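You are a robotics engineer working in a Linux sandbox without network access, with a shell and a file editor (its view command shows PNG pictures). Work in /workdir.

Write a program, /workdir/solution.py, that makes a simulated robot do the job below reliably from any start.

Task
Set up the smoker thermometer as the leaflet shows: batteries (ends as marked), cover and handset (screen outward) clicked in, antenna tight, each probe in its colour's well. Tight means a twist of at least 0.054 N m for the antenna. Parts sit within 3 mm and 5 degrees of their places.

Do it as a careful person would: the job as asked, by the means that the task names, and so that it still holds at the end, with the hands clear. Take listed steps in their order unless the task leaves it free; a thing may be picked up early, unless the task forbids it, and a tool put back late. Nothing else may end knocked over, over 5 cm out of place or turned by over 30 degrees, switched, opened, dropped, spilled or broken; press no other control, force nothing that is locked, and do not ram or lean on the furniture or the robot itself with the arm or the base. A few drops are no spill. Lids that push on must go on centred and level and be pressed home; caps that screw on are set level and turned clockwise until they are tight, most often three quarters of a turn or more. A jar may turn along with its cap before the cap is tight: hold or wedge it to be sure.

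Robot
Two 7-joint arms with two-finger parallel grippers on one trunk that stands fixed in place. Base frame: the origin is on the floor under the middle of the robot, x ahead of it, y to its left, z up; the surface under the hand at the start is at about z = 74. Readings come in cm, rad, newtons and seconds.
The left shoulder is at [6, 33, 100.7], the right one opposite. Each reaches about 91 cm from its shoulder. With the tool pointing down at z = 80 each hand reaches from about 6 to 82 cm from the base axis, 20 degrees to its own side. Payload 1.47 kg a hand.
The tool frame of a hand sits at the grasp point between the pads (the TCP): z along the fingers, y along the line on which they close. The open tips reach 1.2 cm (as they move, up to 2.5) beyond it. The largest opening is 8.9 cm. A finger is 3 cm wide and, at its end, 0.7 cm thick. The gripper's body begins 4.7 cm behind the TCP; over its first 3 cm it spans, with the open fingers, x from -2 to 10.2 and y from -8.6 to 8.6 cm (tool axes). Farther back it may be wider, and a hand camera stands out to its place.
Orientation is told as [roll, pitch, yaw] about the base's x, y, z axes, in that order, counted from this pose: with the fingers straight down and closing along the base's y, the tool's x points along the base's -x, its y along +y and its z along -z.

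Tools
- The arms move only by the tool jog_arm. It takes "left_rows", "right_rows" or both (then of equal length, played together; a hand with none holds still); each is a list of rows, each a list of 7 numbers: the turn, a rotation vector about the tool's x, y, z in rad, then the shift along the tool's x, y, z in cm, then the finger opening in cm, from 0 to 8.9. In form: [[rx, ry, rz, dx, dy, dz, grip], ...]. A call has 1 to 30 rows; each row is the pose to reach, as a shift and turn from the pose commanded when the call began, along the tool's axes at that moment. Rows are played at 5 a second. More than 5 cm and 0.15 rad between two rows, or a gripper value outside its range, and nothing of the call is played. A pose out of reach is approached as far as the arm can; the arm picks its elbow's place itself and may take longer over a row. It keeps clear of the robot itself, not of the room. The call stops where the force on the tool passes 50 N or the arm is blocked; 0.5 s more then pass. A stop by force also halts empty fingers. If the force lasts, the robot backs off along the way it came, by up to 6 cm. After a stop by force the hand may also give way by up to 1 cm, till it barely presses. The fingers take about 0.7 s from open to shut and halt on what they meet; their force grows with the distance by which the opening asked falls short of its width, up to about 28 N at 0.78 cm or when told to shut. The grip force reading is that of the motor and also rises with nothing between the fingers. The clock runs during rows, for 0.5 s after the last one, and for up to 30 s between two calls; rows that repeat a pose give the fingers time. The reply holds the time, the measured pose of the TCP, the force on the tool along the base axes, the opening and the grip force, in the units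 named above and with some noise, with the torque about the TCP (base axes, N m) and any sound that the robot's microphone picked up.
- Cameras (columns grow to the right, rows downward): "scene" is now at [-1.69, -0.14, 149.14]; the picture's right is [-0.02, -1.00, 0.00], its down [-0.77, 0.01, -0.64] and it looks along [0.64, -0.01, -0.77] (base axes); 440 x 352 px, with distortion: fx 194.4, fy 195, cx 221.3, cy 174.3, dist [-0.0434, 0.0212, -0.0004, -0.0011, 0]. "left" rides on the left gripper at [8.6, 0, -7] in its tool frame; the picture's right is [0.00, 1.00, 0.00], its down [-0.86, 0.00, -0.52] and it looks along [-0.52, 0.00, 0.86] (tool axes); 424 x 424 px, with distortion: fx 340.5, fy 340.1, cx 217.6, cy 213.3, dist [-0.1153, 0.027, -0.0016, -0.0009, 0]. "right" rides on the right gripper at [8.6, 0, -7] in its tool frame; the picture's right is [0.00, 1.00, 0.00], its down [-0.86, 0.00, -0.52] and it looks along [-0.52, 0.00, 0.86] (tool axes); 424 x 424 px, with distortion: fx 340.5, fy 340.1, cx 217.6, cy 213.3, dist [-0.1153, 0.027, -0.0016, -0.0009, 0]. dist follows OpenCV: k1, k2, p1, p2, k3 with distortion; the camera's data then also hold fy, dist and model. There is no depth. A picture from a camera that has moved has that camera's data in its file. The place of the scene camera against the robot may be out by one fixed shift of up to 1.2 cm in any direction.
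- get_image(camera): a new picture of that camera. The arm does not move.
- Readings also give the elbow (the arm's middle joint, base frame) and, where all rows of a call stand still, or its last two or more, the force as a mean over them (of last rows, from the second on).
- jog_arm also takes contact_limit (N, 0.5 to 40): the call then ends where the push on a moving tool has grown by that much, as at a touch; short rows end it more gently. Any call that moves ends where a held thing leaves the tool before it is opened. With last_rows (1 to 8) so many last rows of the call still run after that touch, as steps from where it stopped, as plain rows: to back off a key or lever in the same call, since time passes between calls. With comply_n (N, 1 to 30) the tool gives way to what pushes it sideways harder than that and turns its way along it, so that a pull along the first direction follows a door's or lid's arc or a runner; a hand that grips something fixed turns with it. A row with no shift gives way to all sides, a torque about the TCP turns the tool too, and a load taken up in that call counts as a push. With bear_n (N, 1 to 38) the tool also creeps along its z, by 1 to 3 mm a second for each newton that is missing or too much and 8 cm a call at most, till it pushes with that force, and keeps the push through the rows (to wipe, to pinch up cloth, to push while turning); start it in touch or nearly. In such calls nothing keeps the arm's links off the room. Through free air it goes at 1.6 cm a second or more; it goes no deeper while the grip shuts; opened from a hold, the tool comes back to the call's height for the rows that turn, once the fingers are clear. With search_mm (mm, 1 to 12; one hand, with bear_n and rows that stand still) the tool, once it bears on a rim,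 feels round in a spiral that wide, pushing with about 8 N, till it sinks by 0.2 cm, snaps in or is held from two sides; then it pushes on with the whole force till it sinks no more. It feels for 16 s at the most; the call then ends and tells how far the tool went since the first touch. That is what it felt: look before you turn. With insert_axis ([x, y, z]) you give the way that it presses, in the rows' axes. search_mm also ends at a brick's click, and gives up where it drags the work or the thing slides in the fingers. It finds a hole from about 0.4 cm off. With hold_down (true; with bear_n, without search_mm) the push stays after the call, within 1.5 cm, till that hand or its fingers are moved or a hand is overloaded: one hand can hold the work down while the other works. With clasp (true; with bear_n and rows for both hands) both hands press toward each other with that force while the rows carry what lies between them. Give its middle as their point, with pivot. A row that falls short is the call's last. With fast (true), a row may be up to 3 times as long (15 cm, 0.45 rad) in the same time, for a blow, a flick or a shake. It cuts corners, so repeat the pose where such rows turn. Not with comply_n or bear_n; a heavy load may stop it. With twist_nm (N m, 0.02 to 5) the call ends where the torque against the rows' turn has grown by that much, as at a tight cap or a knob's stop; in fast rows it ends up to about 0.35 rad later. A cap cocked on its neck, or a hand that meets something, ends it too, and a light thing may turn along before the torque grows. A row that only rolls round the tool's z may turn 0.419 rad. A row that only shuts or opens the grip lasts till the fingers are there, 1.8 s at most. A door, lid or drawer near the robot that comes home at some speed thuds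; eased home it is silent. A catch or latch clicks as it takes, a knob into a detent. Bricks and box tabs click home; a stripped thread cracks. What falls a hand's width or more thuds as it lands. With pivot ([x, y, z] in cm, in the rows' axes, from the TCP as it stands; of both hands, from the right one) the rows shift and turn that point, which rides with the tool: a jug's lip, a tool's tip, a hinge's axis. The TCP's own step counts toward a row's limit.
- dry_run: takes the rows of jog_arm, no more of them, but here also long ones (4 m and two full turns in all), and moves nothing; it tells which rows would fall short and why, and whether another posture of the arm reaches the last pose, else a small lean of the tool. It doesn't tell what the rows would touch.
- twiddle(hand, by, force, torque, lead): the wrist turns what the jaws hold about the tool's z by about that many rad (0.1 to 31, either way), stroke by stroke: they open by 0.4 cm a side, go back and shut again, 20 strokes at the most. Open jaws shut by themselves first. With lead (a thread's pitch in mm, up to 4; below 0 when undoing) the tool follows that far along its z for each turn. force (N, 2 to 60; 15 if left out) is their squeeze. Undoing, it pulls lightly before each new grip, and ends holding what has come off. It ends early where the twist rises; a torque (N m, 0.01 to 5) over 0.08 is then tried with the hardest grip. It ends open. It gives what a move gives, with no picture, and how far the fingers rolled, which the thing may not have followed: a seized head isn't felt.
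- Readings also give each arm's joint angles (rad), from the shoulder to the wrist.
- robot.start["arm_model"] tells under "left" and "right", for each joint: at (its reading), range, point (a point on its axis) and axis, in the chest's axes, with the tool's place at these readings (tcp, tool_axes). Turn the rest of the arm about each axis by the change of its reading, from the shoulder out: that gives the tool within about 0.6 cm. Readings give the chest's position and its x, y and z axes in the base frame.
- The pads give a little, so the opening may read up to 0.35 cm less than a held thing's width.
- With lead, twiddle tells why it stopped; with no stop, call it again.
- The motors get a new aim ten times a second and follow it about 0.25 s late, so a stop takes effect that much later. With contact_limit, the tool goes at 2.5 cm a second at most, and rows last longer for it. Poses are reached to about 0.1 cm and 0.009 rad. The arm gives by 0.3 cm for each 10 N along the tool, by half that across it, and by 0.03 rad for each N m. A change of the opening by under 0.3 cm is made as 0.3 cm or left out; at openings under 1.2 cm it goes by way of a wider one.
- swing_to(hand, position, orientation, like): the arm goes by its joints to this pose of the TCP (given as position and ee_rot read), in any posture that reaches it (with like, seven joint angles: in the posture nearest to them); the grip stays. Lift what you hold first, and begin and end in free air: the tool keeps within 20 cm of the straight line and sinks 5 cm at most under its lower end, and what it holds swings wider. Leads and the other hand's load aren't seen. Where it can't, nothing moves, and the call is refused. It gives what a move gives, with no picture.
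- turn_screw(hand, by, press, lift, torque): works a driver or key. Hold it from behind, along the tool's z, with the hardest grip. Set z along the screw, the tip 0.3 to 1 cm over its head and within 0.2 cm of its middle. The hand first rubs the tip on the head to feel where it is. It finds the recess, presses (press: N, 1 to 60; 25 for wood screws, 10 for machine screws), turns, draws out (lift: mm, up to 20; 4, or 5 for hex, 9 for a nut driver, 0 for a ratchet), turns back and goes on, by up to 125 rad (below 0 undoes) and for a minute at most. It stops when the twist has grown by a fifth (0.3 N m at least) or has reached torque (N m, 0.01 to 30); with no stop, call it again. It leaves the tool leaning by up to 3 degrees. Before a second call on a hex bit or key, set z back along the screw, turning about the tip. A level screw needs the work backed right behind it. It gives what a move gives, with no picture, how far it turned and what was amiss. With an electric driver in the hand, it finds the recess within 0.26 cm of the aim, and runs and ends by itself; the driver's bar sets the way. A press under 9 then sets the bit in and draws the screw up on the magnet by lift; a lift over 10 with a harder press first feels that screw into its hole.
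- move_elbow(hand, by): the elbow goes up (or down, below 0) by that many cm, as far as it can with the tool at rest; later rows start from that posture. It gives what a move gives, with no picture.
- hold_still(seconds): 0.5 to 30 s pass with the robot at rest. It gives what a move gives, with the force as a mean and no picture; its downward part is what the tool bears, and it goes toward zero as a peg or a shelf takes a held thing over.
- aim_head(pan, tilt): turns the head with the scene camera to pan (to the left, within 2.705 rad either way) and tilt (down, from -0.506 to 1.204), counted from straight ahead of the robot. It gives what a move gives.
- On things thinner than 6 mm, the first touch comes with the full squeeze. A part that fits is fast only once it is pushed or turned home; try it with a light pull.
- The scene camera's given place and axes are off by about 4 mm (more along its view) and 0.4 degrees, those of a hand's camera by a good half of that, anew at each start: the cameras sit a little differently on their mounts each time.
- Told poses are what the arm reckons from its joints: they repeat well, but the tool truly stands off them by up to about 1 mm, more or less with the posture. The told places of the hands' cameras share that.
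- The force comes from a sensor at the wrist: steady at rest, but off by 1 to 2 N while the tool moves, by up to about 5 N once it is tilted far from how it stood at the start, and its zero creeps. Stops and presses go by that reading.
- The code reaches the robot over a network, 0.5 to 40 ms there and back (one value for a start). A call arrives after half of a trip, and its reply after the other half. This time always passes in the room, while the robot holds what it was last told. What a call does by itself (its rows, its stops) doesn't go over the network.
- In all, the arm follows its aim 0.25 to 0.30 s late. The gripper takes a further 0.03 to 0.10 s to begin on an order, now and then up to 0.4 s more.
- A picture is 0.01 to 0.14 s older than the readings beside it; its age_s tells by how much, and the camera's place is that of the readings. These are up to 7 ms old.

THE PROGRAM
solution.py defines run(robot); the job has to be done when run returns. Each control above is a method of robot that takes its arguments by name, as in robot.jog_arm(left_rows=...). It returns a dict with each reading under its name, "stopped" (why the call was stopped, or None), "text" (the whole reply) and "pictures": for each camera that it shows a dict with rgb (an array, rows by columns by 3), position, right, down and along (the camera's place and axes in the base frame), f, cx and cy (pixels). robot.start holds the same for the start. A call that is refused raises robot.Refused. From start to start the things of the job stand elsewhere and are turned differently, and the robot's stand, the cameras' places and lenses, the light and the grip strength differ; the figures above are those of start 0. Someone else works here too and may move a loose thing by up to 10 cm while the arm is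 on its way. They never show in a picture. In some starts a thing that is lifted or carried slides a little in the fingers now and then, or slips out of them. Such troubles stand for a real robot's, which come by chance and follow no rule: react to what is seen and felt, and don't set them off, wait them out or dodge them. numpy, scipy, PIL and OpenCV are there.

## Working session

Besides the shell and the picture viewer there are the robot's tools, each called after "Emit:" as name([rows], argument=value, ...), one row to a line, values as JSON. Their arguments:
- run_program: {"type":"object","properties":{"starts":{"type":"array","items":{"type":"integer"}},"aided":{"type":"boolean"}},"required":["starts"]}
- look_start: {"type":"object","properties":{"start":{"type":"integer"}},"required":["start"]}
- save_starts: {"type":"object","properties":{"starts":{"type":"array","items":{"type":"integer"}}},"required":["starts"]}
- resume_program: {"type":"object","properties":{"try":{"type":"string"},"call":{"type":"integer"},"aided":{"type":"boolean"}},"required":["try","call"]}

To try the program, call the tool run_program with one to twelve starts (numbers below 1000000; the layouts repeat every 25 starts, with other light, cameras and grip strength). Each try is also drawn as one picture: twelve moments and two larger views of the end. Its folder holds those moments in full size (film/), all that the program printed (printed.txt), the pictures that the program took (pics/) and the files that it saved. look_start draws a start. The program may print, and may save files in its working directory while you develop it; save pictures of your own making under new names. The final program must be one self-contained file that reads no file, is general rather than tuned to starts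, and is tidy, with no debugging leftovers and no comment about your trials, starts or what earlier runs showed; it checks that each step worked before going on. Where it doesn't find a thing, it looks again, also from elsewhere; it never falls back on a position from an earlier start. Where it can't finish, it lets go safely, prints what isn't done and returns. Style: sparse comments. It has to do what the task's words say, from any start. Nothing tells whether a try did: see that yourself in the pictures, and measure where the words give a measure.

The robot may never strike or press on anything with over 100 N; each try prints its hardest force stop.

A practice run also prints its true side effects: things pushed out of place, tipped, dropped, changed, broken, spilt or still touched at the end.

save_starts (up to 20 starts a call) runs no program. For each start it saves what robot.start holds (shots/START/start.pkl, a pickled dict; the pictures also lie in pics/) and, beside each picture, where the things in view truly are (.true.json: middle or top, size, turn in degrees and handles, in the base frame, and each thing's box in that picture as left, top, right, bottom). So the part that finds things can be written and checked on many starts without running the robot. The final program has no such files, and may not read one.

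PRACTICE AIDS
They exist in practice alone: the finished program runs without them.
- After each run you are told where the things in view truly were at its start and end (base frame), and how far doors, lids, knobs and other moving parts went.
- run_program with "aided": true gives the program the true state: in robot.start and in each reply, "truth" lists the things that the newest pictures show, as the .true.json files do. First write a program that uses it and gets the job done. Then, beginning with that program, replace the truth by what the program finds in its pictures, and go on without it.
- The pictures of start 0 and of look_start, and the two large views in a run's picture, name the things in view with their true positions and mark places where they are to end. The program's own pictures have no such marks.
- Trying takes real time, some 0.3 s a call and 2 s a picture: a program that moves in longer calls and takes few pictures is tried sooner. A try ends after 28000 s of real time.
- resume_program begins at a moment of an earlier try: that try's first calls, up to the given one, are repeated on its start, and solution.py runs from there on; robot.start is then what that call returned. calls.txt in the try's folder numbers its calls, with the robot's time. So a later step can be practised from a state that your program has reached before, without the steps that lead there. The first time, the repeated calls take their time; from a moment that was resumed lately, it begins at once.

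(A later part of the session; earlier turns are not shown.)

```bash
cd /workdir && ls && wc -l src/*.py && cat b.sh && cat src/z_dev.py
```

```text
b.sh
dev
pics
runs
shots
solution.py
src
start0
tools_truth.py
tr.sh
v
   168 src/a_geometry.py
   119 src/b_models.py
   274 src/c_arm.py
   281 src/d_vision.py
   188 src/e_parts.py
   232 src/f_recognition.py
   265 src/g_world.py
   204 src/h_planning.py
   495 src/i_job.py
   100 src/z_dev.py
  2326 total
cd /workdir; if [ "$1" = final ]; then cat src/[a-y]_*.py > solution.py; else cat src/[a-z]_*.py > solution.py; fi; python -m py_compile solution.py && rm -rf __pycache__


# ---- development tracing
import pickle, time, traceback
_log, _pics, _depth, _job = open('trace.txt', 'w'), [], [0], []
np.set_printoptions(suppress=True, precision=2, linewidth=200)
def _fmt(a):
    if isinstance(a, Part): return a.name
    if isinstance(a, Arm): return a.side
    if isinstance(a, Choice): return 'Choice(%.1f %s %s open %s)' % (a.cost, _fmt(a.arm), _fmt(a.tool), a.grasp and round(a.grasp.opening,1))
    if isinstance(a, View): return 'view%d' % getattr(a, 'n', -1)
    if isinstance(a, Grasp): return 'grasp'
    if isinstance(a, np.ndarray) and a.shape == (4, 4): return 'T(%s x%s z%s)' % (a[:3, 3], a[:3, 0], a[:3, 2])
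    if isinstance(a, np.ndarray) and a.size > 7: return 'arr'
    if isinstance(a, (list, tuple)): return '[' + ','.join(map(_fmt, a[:4])) + ']'
    if isinstance(a, (float, np.floating)): return '%.2f' % a
    return str(a)[:60]
_height = Job.height
def _say(s):
    _log.write('%6.1f %s%s\n' % (_job[0].last['time_s'] if _job else 0, ' ' * _depth[0], s)); _log.flush()
def _wrap(f, name, after=None, quiet=False):
    def g(*a, **k):
        shown = [x for x in a if not isinstance(x, World)]
        if not quiet: _say('>%s %s' % (name, ' '.join(map(_fmt, shown))))
        _depth[0] += 1
        try: r = f(*a, **k)
        except Exception as e:
            _depth[0] -= 1; _say('!%s %r' % (name, e)); raise
        _depth[0] -= 1
        if r is not None or after: _say('<%s %s %s' % (name, _fmt(r), after(*a) if after else ''))
        return r
    return g
for _n in 'survey find_dock take let_go hover pick nudge examine close_in lay_down hand_over line_up bring poke screw tighten install recover finish'.split():
    setattr(Job, _n, _wrap(getattr(Job, _n), _n))
for _n in 'plan_pick plan_nudge plan_handover plan_rest plan_poke twist'.split():
    setattr(Job, _n, _wrap(getattr(Job, _n), _n, quiet=True))
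for _n in 'find inspect inspect_dock confirm'.split():
    setattr(Job, _n, _wrap(getattr(Job, _n), _n, lambda s, p, *a: _fmt(p.place)))
Job.insert = _wrap(Job.insert, 'insert')
Job.refit_dock = _wrap(Job.refit_dock, 'refit_dock', lambda s, *a: _fmt(s.dock), True)
Arm.press = _wrap(Arm.press, 'press')
held_pose = _wrap(held_pose, 'held_pose', lambda p, *a: 'was %s' % _fmt(p.held), True)
slid_pose = _wrap(slid_pose, 'slid_pose', None, True)
Job.try_spot = _wrap(Job.try_spot, 'try_spot', lambda s, a, t: '%.2f' % _height(s, a.part), True)
Arm.feel_round = _wrap(Arm.feel_round, 'feel_round')
Job.seated = _wrap(Job.seated, 'seated', lambda s, p: p.name, True)
_picture = Arm.picture
def _pic(self):
    data = self.bot.robot.get_image(camera=self.side)
    d = data['pictures'][self.side]; v = View(d, self); v.n = len(_pics)
    _pics.append(dict(d, rgb=np.asarray(d['rgb']), side=self.side, T=self.pose, width=self.width, name=str(v.n), truth=data.get('truth'),
                      camera=self.camera, gains=self.gains, dock=self.bot.dock, board=self.bot.board, leaflet=self.bot.leaflet,
                      parts=[(p.name, p.place, p.held if p.holder else None, p.holder and p.holder.side) for p in self.bot.parts]))
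    _say('picture %d %s' % (v.n, self.side))
    return v
Arm.picture = _pic
_call, _count = World.call, [0]
def _traced(self, name, **k):
    if not _job: _job.append(self)
    try: r = _call(self, name, **k); _count[0] += 1
    except Refusal as e:
        _say('REFUSED %s %s like %s from %s: %s' % (name, np.array(k.get('position', 0)), np.array(k.get('like', 0)), np.array(self.last[k.get('hand', 'left') + '_joint angles']), str(e)[:300])); raise
    s = k.get('hand') or ('left' if 'left_rows' in k else 'right')
    heard = [l for l in r['text'].splitlines() if l.startswith('heard')]
    _say('. %s %s %s %s p%s w%.2f F%s %s %s' % (name, s[0], len(k.get(s + '_rows', '')) or '', k.get('contact_limit', ''), np.array(r[s + '_position']), r[s + '_grip_width'],
         np.array(r[s + '_force']).round(1), (r['stopped'] or '')[:150], ' '.join(heard)))
    if name == 'twiddle': _say(r['text'][:300].replace('\n', ' | '))
    return r
World.call = _traced
_run = run
def run(robot):
    t = time.process_time()
    try: _run(robot)
    except Exception:
        _say(traceback.format_exc()); print(traceback.format_exc()[-700:])
    pickle.dump(_pics, open('log.pkl', 'wb'))
    print('t %.0f cpu %.0f pics %d calls %d' % (_job[0].last['time_s'], time.process_time() - t, len(_pics), _count[0]))

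# ---- fault injection
FAULTS = 'BCAH'
_swing = Arm.swing
_rng = [None]
def _faulty(self, goal, q, splits=4):
    part = self.part
    if _rng[0] is None:
        _rng[0] = np.random.default_rng(int(abs(sum(self.bot.robot.start['pictures']['scene']['position'])) * 1e4))
        kinds = {}
        for p in self.bot.parts: kinds.setdefault(type(p).__name__[0], []).append(p)
    if part and splits == 4 and type(part).__name__[0] in FAULTS and type(part) not in _dropped and distance(goal, self.aim) > 6:
        _dropped.add(type(part))
        u = _rng[0].uniform(0.05, 0.9)
        half = self.joints + u * (q - self.joints)
        _swing(self, self.chain.forward(half)[0], half)
        _say('INJECT drop %s u %.2f' % (part.name, u))
        self.bot.call('jog_arm', **{self.side + '_rows': [[0, 0, 0, 0, 0, 0, min(self.width + 1.0, 8.9)]] * 3})
        self.bot.call('jog_arm', **{self.side + '_rows': [[0, 0, 0, 0, 0, 0, 0]]})
        self.command('hold_still', seconds=0.5)
    return _swing(self, goal, q, splits)
_dropped = set()
Arm.swing = _faulty
```

```bash
cd /workdir && cat src/a_geometry.py src/b_models.py src/c_arm.py
```

```text
"""Sets up the smoker thermometer: batteries, cover, antenna, probes, handset.

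Lengths are in cm. Poses are 4x4 matrices. The dock's and the board's frames have their origin on
the board's top under the dock's middle, x toward the well tower and y toward the battery bay.
"""
from collections import namedtuple
from functools import lru_cache
from itertools import product

import cv2
import numpy as np
from scipy.spatial.transform import Rotation

X, Y, Z = np.eye(3)
DOWN = np.diag([-1.0, 1.0, -1.0])
DEG = np.pi / 180
TABLE_Z = 74.0


class Trouble(Exception):
    """A step did not work."""


class Slipped(Trouble):
    """A held part left the fingers."""


class Refusal(Trouble):
    """The robot refused a call and did not move."""


class DockMoved(Trouble):
    """The dock has to be looked for anew."""


class Lost(Trouble):
    """A part was looked for everywhere in vain."""


# ---------------------------------------------------------------- geometry

def unit(v):
    return v / (np.linalg.norm(v, axis=-1, keepdims=True) + 1e-12)


def rot(v):
    return cv2.Rodrigues(np.asarray(v, float))[0]


def rotvec(R):
    return Rotation.from_matrix(R[:3, :3]).as_rotvec()


def pose(R=np.eye(3), p=(0, 0, 0)):
    T = np.eye(4)
    T[:3, :3], T[:3, 3] = R, p
    return T


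def shift(p):
    return pose(p=p)


def raised(T, height):
    return shift(height * Z) @ T


def turn(v):
    return pose(rot(v))


def inv(T):
    return pose(T[:3, :3].T, -T[:3, :3].T @ T[:3, 3])


def apply(T, P):
    return np.asarray(P, float) @ T[:3, :3].T + T[:3, 3]


def frame(x, z, p):
    """The pose at p with exactly this x axis and a z axis as near to z as can be."""
    x = unit(np.asarray(x, float))
    y = unit(np.cross(z, x))
    return pose(np.c_[x, y, np.cross(x, y)], p)


def pointing_down(yaw, pitch=0.0, roll=0.0):
    return rot(yaw * Z) @ rot(pitch * Y) @ rot(roll * X) @ DOWN


def roll_pitch_yaw(T):
    yaw = heading(T[:3, :3] @ DOWN)
    R = rot(-yaw * Z) @ T[:3, :3] @ DOWN
    return [float(a) for a in (np.arctan2(-R[1, 2], R[1, 1]), np.arctan2(-R[2, 0], R[0, 0]), yaw)]


def heading(T):
    return np.arctan2(T[1, 0], T[0, 0])


def angle_between(A, B):
    return np.arccos(np.clip((np.trace(A[:3, :3].T @ B[:3, :3]) - 1) / 2, -1, 1))


def distance(A, B):
    return np.linalg.norm(A[:3, 3] - B[:3, 3])


def lean(T):
    """How far a tool leans from pointing straight down."""
    return np.arccos(np.clip(-T[2, 2], -1, 1))


def boxes(*spans):
    """Boxes from (x0, x1, y0, y1, z0, z1); each is held as three axes, a middle and half sizes."""
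    S = np.array(spans, float).reshape(-1, 3, 2)
    axes = np.broadcast_to(np.eye(3), (len(S), 3, 3))
    return np.concatenate([axes, S.mean(2)[:, None], abs(np.diff(S))[:, None, :, 0] / 2], 1)


def moved(T, B):
    out = B.copy()
    out[:, :4] = B[:, :4] @ T[:3, :3].T
    out[:, 3] += T[:3, 3]
    return out


def grown(B, margin):
    out = B.copy()
    out[:, 4] += margin
    return out


def corners(B):
    signs = np.array(list(product((-1, 1), repeat=3)))
    return B[:, None, 3] + (signs * B[:, None, 4]) @ B[:, :3]


def gap(A, B, far=4.0):
    """A lower bound on the distance between two sets of boxes, below 0 where they overlap."""
    d = B[None, :, 3] - A[:, None, 3]
    reach_a, reach_b = (abs(S[:, :3] * S[:, 4, :, None]).sum(1) for S in (A, B))
    i, j = np.nonzero((abs(d) - reach_a[:, None] - reach_b[None]).max(2) < far)
    if not len(i):
        return far
    a, b = A[i], B[j]
    crossed = unit(np.cross(a[:, :3, None], b[:, None, :3]).reshape(-1, 9, 3) + 1e-6 * Z)
    axes = np.concatenate([a[:, :3], b[:, :3], crossed], 1)
    apart = abs(axes @ d[i, j][:, :, None])
    for s in (a, b):
        apart -= abs(axes @ s[:, :3].transpose(0, 2, 1)) @ s[:, 4, :, None]
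    return min(far, apart.max(1).min())


def ray_hits(origins, directions, B):
    """How far each ray runs till it enters each box and till it leaves it."""
    o = np.einsum('bij,nbj->nbi', B[:, :3], np.atleast_2d(origins)[:, None] - B[:, 3])
    d = np.einsum('bij,nj->nbi', B[:, :3], np.atleast_2d(directions))
    d = np.where(abs(d) < 1e-9, 1e-9, d)
    a, b = (-B[:, 4] - o) / d, (B[:, 4] - o) / d
    return np.minimum(a, b).max(2), np.maximum(a, b).min(2)


def hidden(P, eye, B):
    P = np.atleast_2d(P)
    enter, leave = ray_hits(P, unit(eye - P), B)
    way = np.linalg.norm(eye - P, axis=1)[:, None]
    return ((leave > np.maximum(enter, 0) + 0.08) & (enter < way)).any(1)


# ---------------------------------------------------------------- shapes

OPEN = 8.9


def tip_reach(width):
    """How far the fingertips stand beyond the TCP."""
    return np.sqrt(5.5 ** 2 - (width / 2 - 0.9) ** 2) - 3.0


@lru_cache(256)
def gripper(wide, narrow=None):
    """Boxes round the gripper while its opening goes from wide to narrow."""
    narrow = wide if narrow is None else narrow
    tip, back = tip_reach(narrow), tip_reach(wide)
    spans = [(-2, 3.2, -5.3, 5.3, -7.7, -4.7), (-3.8, 3.8, -5.3, 5.3, -15, -7.7), (-4.3, 4.3, -4.3, 4.3, -22, -15),
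             (7.5, 11.4, -1.6, 1.6, -9.8, -6.1), (3.2, 9, -1.2, 1.2, -12.5, -8), (-5.7, -3.2, -1.8, 1.8, -11.7, -7.8)]
    for s in (-1, 1):
        inner, outer = s * narrow / 2, s * wide / 2
        spans += [(-1.5, 1.5, inner, outer + s * 0.7, back - 1.2, tip),
                  (-1.5, 1.5, inner, outer + s * 1.3, back - 4.3, tip - 1.2),
                  (-1, 1, inner, outer + s * 3, back - 6, tip - 4.3),
                  (-0.8, 0.8, inner, s * (5.5 + 0.4 * wide), -8, -3.3)]
    return boxes(*spans)


BOARD_THICKNESS = 1.2
DECK, TOWER_TOP = 2.8, 10.5
SLOTS, BAY_Y, BAY_FLOOR = (2.7, -2.7, 0.0), 4.5, 1.2
WELLS = {colour: np.array([4.3, -1.45 - 2.9 * i, TOWER_TOP])
         for i, colour in enumerate(('red', 'yellow', 'green', 'blue'))}
STUD = np.array([4.0, 9.8, DECK])
POCKET = np.array([-3.0, -5.85, DECK])

DOCK_BASE = boxes((-6, 6, -11.5, 1.9, 0, DECK), (-6, 6, 7.15, 11.5, 0, DECK), (-6, -4.6, 1.9, 7.15, 0, DECK),
                  (4.6, 6, 1.9, 7.15, 0, DECK), (-6, 6, 1.9, 7.15, 0, BAY_FLOOR))
DOCK_TOP = boxes((2.58, 6, -11.5, -0.05, DECK, TOWER_TOP), (-4.38, -1.65, -9.1, -2.6, DECK, 4.33),
                 (3.75, 4.25, 9.55, 10.05, DECK, 3.7))
WELL_MARKS = {colour: boxes((x - 1.3, x + 1.3, y - 1.3, y + 1.3, z - 0.1, z), (2.5, 2.6, y - 1, y + 1, 8.4, 10.2))
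              for colour, (x, y, z) in WELLS.items()}
FLOORS = boxes((-12, 12, -31, 31, -BOARD_THICKNESS, 0), (-150, 150, -150, 150, -20, -BOARD_THICKNESS))
WALLS = boxes((-150, 150, 65, 150, -20, 150), (38, 150, -150, 150, -20, 150), (17, 150, -150, 150, 70, 150))
UNEXPLORED = boxes((0, 150, -99, 99, 0, TABLE_Z + 16), (72, 150, -99, 99, 0, TABLE_Z + 28), (0, 150, 55, 99, 0, 200))
FIXTURES = boxes((3.1, 5.9, -30.2, -14.9, 0, 9.15), (6.7, 10.3, 15.7, 19.3, 0, 1.3),
                 (-5.5, -4.7, -24, -18, 0, 1), (-8.3, -7.5, -24, -18, 0, 1),
                 *[(x - 1.1, x + 1.1, y - 0.22, y + 0.22, 0, 1.3) for x in (-7.1, -2.1, 2.9) for y in (15.6, 19.4)])

# The leaflet's frame lies under its ridge; its printed side faces -x.
LEAFLET_FACE = frame([0, -1, 0], [-26.5, 0, 9.65], [-4.825, 0, 13.25])
LEAFLET = np.vstack([moved(LEAFLET_FACE, boxes((-21, 21, -14.1, 14.1, -6, 0))), boxes((0, 9.65, -21, 21, 0, 26.5))])

# Where to look for loose parts, and where to lay one down, in the board's frame.
AREAS = [(-3, 25), (11, 10), (-4, -23), (-14, 2), (-20, 26), (-20, -26), (14, 32), (12, -14), (0, 46), (0, -46),
         (-28, 0)]
RESTING_PLACES = [(-20, y) for y in (0, 8, -8, 16, -16, 24, -24)]

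# Directions in RGB along which a piece stands out from its surroundings.
TONES = {'dark': (-1, -1, -1), 'light': (1, 1, 1), 'paper': (0, 0.3, 1),
         'red': (1, -0.6, -0.4), 'yellow': (0.15, 0.4, -1), 'green': (-0.6, 1, -0.4), 'blue': (-0.7, -0.1, 1),
         'orange': (0.6, -1, 0.3), 'any': (0, 0, 0), 'faint': (0, 0, 0), 'needle': (0, 0, 0)}
# Ranges of hue, saturation and value.
SHADES = {'red': [((-15, 0.42, 50), (10, 1, 999))], 'orange': [((10, 0.5, 45), (24.5, 1, 999))],
          'yellow': [((39, 0.62, 70), (70, 1, 999)), ((35, 0.82, 55), (70, 1, 999))],
          'green': [((90, 0.25, 25), (170, 1, 999))], 'blue': [((200, 0.35, 45), (245, 1, 999))],
          'paper': [((-30, 0, 90), (330, 0.3, 999))],
          'dark': [((-30, 0, 0), (330, 0.36, 85)), ((-30, 0, 0), (330, 1, 42))]}

Piece = namedtuple('Piece', 'points tone normal mute spacing')
Band = namedtuple('Band', 'radius z0 z1 tone')
Body = namedtuple('Body', 'pieces blocks')


def solid(points, tone, mute=None, spacing=6):
    """A convex piece; edges between muted points are left out."""
    points = np.array(points, float).reshape(-1, 3)
    return Piece(points, tone, None, mute(points) if mute else np.zeros(len(points), bool), spacing)


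def block(span, tone, mute=None, spacing=6):
    return solid(corners(boxes(span)), tone, mute, spacing)


def patch(points, tone, normal=Z):
    return solid(points, tone)._replace(normal=normal)


def ring(radius, middle, n=24):
    angles = np.arange(n) * 2 * np.pi / n
    return middle + radius * np.c_[np.cos(angles), np.sin(angles), 0 * angles]


def lathe(*profile):
    return np.vstack([ring(radius, z * Z) for radius, z in profile])


def chamfered(B, by):
    return np.vstack([corners(grown(B, -inset))[0] for inset in by * (1 - np.eye(3))])


def oblong(x0, x1, y0, y1, z):
    return [(x, y, z) for x in (x0, x1) for y in (y0, y1)]


def dock_body(bay_open=True):
    pieces = [block((-6, 6, -11.5, 11.5, 0.3, DECK), 'dark', lambda P: P[:, 2] < 1, 12),
              block((2.58, 6, -11.5, -0.05, DECK, TOWER_TOP), 'dark', None, 12)]
    for colour, well in WELLS.items():
        square = [(2.58, well[1] + y, z) for y in (-0.93, 0.93) for z in (8.49, 10.16)]
        pieces += [patch(ring(1.26, well), colour), patch(square, colour, -X)]
    if bay_open:
        pieces += [patch(oblong(x - 0.53, x + 0.53, 2.8, 6.3, BAY_FLOOR), 'light') for x in SLOTS]
        pieces.append(patch(oblong(-4.6, 4.6, 1.9, 7.15, DECK), 'dark'))
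    return Body(pieces, np.vstack([DOCK_BASE, DOCK_TOP]))


def fingers(width):
    return grown(gripper(width)[6:], 0.2)


# ---------------------------------------------------------------- arms

class Chain:
    """Kinematics of one arm."""

    def __init__(self, model, chest):
        self.rest = np.array(model['at'])
        self.low, self.high = np.array(model['range']).T + [[0.02], [-0.02]]
        self.points = apply(chest, model['point'])
        self.axes = unit(np.array(model['axis']) @ chest[:3, :3].T)
        axes = Rotation.from_matrix(np.array(model['tool_axes']).T).as_matrix()
        self.tool = chest @ pose(axes, model['tcp'])
        shoulder, elbow, wrist = self.points[[0, 3, 5]]
        self.shoulder = shoulder
        self.length = np.linalg.norm(elbow - shoulder) + np.linalg.norm(wrist - elbow)
        offset = apply(inv(self.tool), wrist)
        self.wrist_back, self.wrist_out = -offset[2], np.hypot(*offset[:2])

    def forward(self, q):
        R, p = np.eye(3), np.zeros(3)
        axes, points = np.empty((2, 7, 3))
        for i in range(7):
            axes[i], points[i] = R @ self.axes[i], R @ self.points[i] + p
            R = R @ rot(self.axes[i] * (q[i] - self.rest[i]))
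            p = points[i] - R @ self.points[i]
        T = pose(R, p) @ self.tool
        return T, np.vstack([np.cross(axes, T[:3, 3] - points).T, 20 * axes.T]), points

    def inverse(self, q, goal, steps=25):
        for _ in range(steps):
            T, J, _ = self.forward(q)
            miss = np.r_[goal[:3, 3] - T[:3, 3], 20 * rotvec(goal @ inv(T))]
            if np.linalg.norm(miss) < 0.02:
                break
            dq = J.T @ np.linalg.solve(J @ J.T + 0.5 * np.eye(6), miss)
            q = np.clip(q + dq * min(1, 0.5 / abs(dq).max()), self.low, self.high)
        return q, np.linalg.norm(miss)

    def slack(self, T):
        """How much farther the arm could stretch with the tool at T."""
        d = apply(inv(T), self.shoulder)
        return self.length - np.hypot(np.hypot(*d[:2]) - self.wrist_out, d[2] + self.wrist_back)

    def guess(self, T):
        d = T[:3, 3] - 20 * T[:3, 2] - self.shoulder
        bearing = np.arctan2(d[1], d[0])
        x = rot(np.cross(T[:3, 2], -Z)) @ T[:3, 0]
        roll = (np.arctan2(x[1], x[0]) - bearing + np.pi) % (2 * np.pi) - np.pi
        sense = np.sign(self.axes[0, 2])
        return np.array([bearing * sense, 0.3, 0, 1.5, 0, 1.2, -roll * sense])

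    def posture(self, T):
        """Joint angles for T with the elbow up, or None."""
        if self.slack(T) < 0.8:
            return None
        seed = self.guess(T)
        for roll in (seed[6], -seed[6] if abs(seed[6]) > 2 else 0):
            q = self.inverse(np.r_[seed[:6], np.clip(roll, -2.7, 2.7)], T)[0]
            for _ in range(4):
                idle = np.linalg.svd(self.forward(q)[1])[2][-1]
                if abs(idle[2]) > 0.15 and abs(q[2]) > 0.02:
                    q = self.inverse(q - idle * np.clip(q[2] / idle[2], -0.4, 0.4), T)[0]
            q, miss = self.inverse(q, T)
            if miss < 0.1:
                return q
        return None

    def links(self, q):
        """Boxes round the forearm and the wrist."""
        points = self.forward(q)[2]
        out = []
        for a, b in ((points[3], points[5]), (points[5], points[6])):
            span = boxes((-4, np.linalg.norm(b - a) + 4, -5, 5, -5, 5))
            out.append(moved(frame(b - a, Z + 0.01 * X, a), span))
        return np.vstack(out)


class Arm:
    def __init__(self, bot, side):
        self.bot, self.side = bot, side
        start = bot.last
        chest = pose(np.array(start['chest axes']).T, start['chest position'])
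        self.chain = Chain(start['arm_model'][side], chest)
        self.aim = self.pose
        self.grip = OPEN
        self.part = self.gripped = self.gripped_width = None
        self.camera = inv(self.pose) @ camera_pose(start['pictures'][side])
        self.gains = np.ones(3)
        self.home = pose(pointing_down(np.pi), self.chain.shoulder + [24, 0.24 * self.chain.shoulder[1], 8])

    def read(self, name):
        return np.array(self.bot.last[f'{self.side}_{name}'], float)

    @property
    def pose(self):
        roll, pitch, yaw = self.read('ee_rot')
        return pose(pointing_down(yaw, pitch, roll), self.read('position'))

    @property
    def width(self):
        return float(self.read('grip_width'))

    @property
    def joints(self):
        return self.read('joint angles')

    def solids(self, T):
        load = moved(self.part.held, self.part.shape) if self.part else boxes()
        return moved(T, np.vstack([gripper(round(self.width, 1)), load]))

    def command(self, name, **arguments):
        reply = self.bot.call(name, **arguments)
        if self.part and reply['stopped'] and 'as was asked' not in reply['stopped']:
            self.bot.call('hold_still', seconds=0.5)
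        if self.part and abs(self.width - self.gripped) > 0.5:
            self.aim = self.pose
            raise Slipped(f'the {self.part.name} slipped')
        return reply

    def play(self, poses, **options):
        """Runs through the poses; tells whether it got to the end."""
        for k in range(0, len(poses), 30):
            batch, origin = poses[k:k + 30], self.aim
            rows = [[*rotvec(T), *T[:3, 3], self.grip] for T in inv(origin) @ np.array(batch)]
            reply = self.command('jog_arm', **{f'{self.side}_rows': np.array(rows).tolist()}, **options)
            self.aim = batch[-1]
            if 'out of reach' in reply['text']:
                self.aim = self.pose
                return False
            if reply['stopped']:
                way, now = self.aim[:3, 3] - origin[:3, 3], self.pose
                if 'contact_limit' in options and angle_between(origin, self.aim) < 0.01:
                    along = unit(way) * (unit(way) @ (now[:3, 3] - origin[:3, 3]))
                    self.aim = shift(along) @ origin
                else:
                    self.aim = now
                return False
        return True

    def line(self, goal, step=2.5, rest=0, **options):
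        start = self.aim
        way, spin = goal[:3, 3] - start[:3, 3], rotvec(goal @ inv(start))
        n = int(max(1, np.ceil(np.linalg.norm(way) / step), np.ceil(np.linalg.norm(spin) / 0.12)))
        poses = [pose(rot(spin * u) @ start[:3, :3], start[:3, 3] + way * u) for u in np.arange(1, n + 1) / n]
        return self.play(poses + [goal] * rest, **options)

    def exactly(self, goal):
        """The aim that brings the tool to a near goal, given how far it stands off its present aim."""
        return goal @ inv(self.pose) @ self.aim

    def step(self, way, **options):
        return self.line(shift(way) @ self.aim, **options)

    def touch(self, goal, force=2.5, step=0.2):
        """Moves to the goal unless it meets something, twice at the same place; tells whether it did."""
        met = None
        for _ in range(4):
            if self.line(goal, step, contact_limit=force):
                return False
            if met is not None and distance(met, self.pose) < 0.15:
                break
            met = self.pose
        return True

    def lower(self, depth):
        """Goes down, slowly at both ends, till it meets something; tells whether it did."""
        stages = [(1.4, 0.2), (depth - 2.6, 0.45), (1.2, 0.2)] if depth > 3.5 else [(depth, 0.2)]
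        return any(self.touch(raised(self.aim, -way), 2.5 if step < 0.3 else 3.5, step) for way, step in stages)

    def back_off(self, way=4.5):
        self.line(self.aim @ shift(-way * Z), step=1.2)

    def set_grip(self, width):
        if width != self.grip:
            self.grip = width
            self.play([self.aim])

    def press(self, force, depth):
        """Pushes down, yielding sideways, till a click, that force or that depth; tells whether it clicked."""
        start, origin, zero = self.aim, self.pose, self.read('force')
        outward = unit((start[:3, 3] - self.chain.shoulder) * [1, 1, 0])
        offset, clicks = np.zeros(3), self.bot.clicks
        for _ in range(14):
            felt, gone = self.read('force') - zero, (self.pose - origin)[:3, 3]
            if felt[2] > force - 1 or -gone[2] > depth or np.hypot(*gone[:2]) > 0.35 or self.bot.clicks > clicks:
                break
            more = min(force - felt[2] + 0.5, 6 if felt[2] > 1.5 else 4)
            offset += [0.03 * felt[0], 0.03 * felt[1], -0.07 * more]
            # The arm's give carries the tool outward under load.
            creep = 0.026 * (max(felt[2], 0) + (more if felt[2] > 1.5 else more / 2))
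            self.play([shift(offset - creep * outward) @ start] * 3)
        self.line(pose(start[:3, :3], self.pose[:3, 3]), rest=1)
        return self.bot.clicks > clicks

    def feel_round(self):
        """Bears lightly on a rim and circles till the held part sinks in."""
        self.command('jog_arm', **{f'{self.side}_rows': [[0, 0, 0, 0, 0, 0, self.grip]] * 2}, bear_n=4, search_mm=4,
                     insert_axis=(-self.aim[2, :3]).tolist())
        self.aim = pose(self.aim[:3, :3], self.pose[:3, 3])

    def drag(self, way):
        """Bears lightly on what lies under the fingertips and draws it along."""
        self.lower(1.2)
        self.line(shift(way) @ self.aim, step=0.3, bear_n=4)
        self.aim = self.pose

    def joint_path(self, q0, q1):
        n = int(max(2, np.ceil(abs(q1 - q0)[:6].max() / 0.05), np.ceil(abs(q1 - q0)[6] / 0.1)))
        return q0 + (q1 - q0) * np.linspace(0, 1, n + 1)[:, None]

    def clearance(self, qs, obstacles):
        return min(gap(np.vstack([self.solids(self.chain.forward(q)[0]), self.chain.links(q)]), obstacles)
                   for q in qs)

    def swing(self, goal, q, splits=4):
        """Goes straight by the joints, in shorter legs if the whole way is refused."""
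        try:
            reply = self.command('swing_to', hand=self.side, position=goal[:3, 3].tolist(),
                                 orientation=roll_pitch_yaw(goal), like=q.tolist())
        except Refusal:
            half = (self.joints + q) / 2
            legs = ((self.chain.forward(half)[0], half), (goal, q))
            return splits > 0 and all(self.swing(*leg, splits - 1) for leg in legs)
        self.aim = self.pose if reply['stopped'] else goal
        return not reply['stopped']

    def above(self, T, rise, level):
        """T raised, drawn in as far as the reach needs, and with the tool upright if level."""
        R = T[:3, :3]
        if level:
            tilt = np.cross(R[:, 2], -Z)
            R = rot(unit(tilt) * np.arccos(np.clip(-R[2, 2], -1, 1))) @ R
        out = pose(R, T[:3, 3] + rise * Z)
        inward = unit((self.chain.shoulder - T[:3, 3]) * [1, 1, 0])
        for _ in range(30):
            if self.chain.slack(out) > 1.5:
                break
            out = shift(inward) @ out
        return out

    def travel(self, goal):
        """Goes to the goal through free air."""
        self.bot.make_room(self)
        if distance(goal, self.aim) < 2.5 and angle_between(goal, self.aim) < 0.15:
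            self.line(self.exactly(goal), step=0.8, rest=1)
            return
        obstacles = self.bot.obstacles(self)
        q_goal = self.chain.posture(goal)
        if q_goal is None:
            raise Trouble('a pose is out of reach')
        routes = [(0, 0, False), (0, 5, False), (5, 0, False), (5, 5, False), (11, 11, False),
                  (4, 4, True), (11, 11, True), (20, 20, True)]
        floor = self.aim[2, 3]
        for leave, arrive, level in routes:
            leave = leave and max(floor + leave - self.aim[2, 3], 0.1)
            stops = [self.above(T, rise, level) for T, rise in ((self.aim, leave), (goal, arrive)) if rise]
            qs = [self.joints] + [self.chain.posture(T) for T in stops] + [q_goal]
            if leave and not level:
                q, miss = self.chain.inverse(self.joints, stops[0])
                qs[1] = q if miss < 0.1 else qs[1]
            if any(q is None for q in qs):
                continue
            need = min(2.0, self.clearance([qs[0], qs[-1]], obstacles) - 0.3)
            if any(self.clearance(self.joint_path(a, b), obstacles) < need for a, b in zip(qs, qs[1:])):
                continue
            if all(self.swing(T, q) for T, q in zip(stops + [goal], qs[1:])):
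                return
        raise Trouble('found no free way for the arm')

    def picture(self):
        data = self.bot.robot.get_image(camera=self.side)['pictures'][self.side]
        return View(data, self)
```

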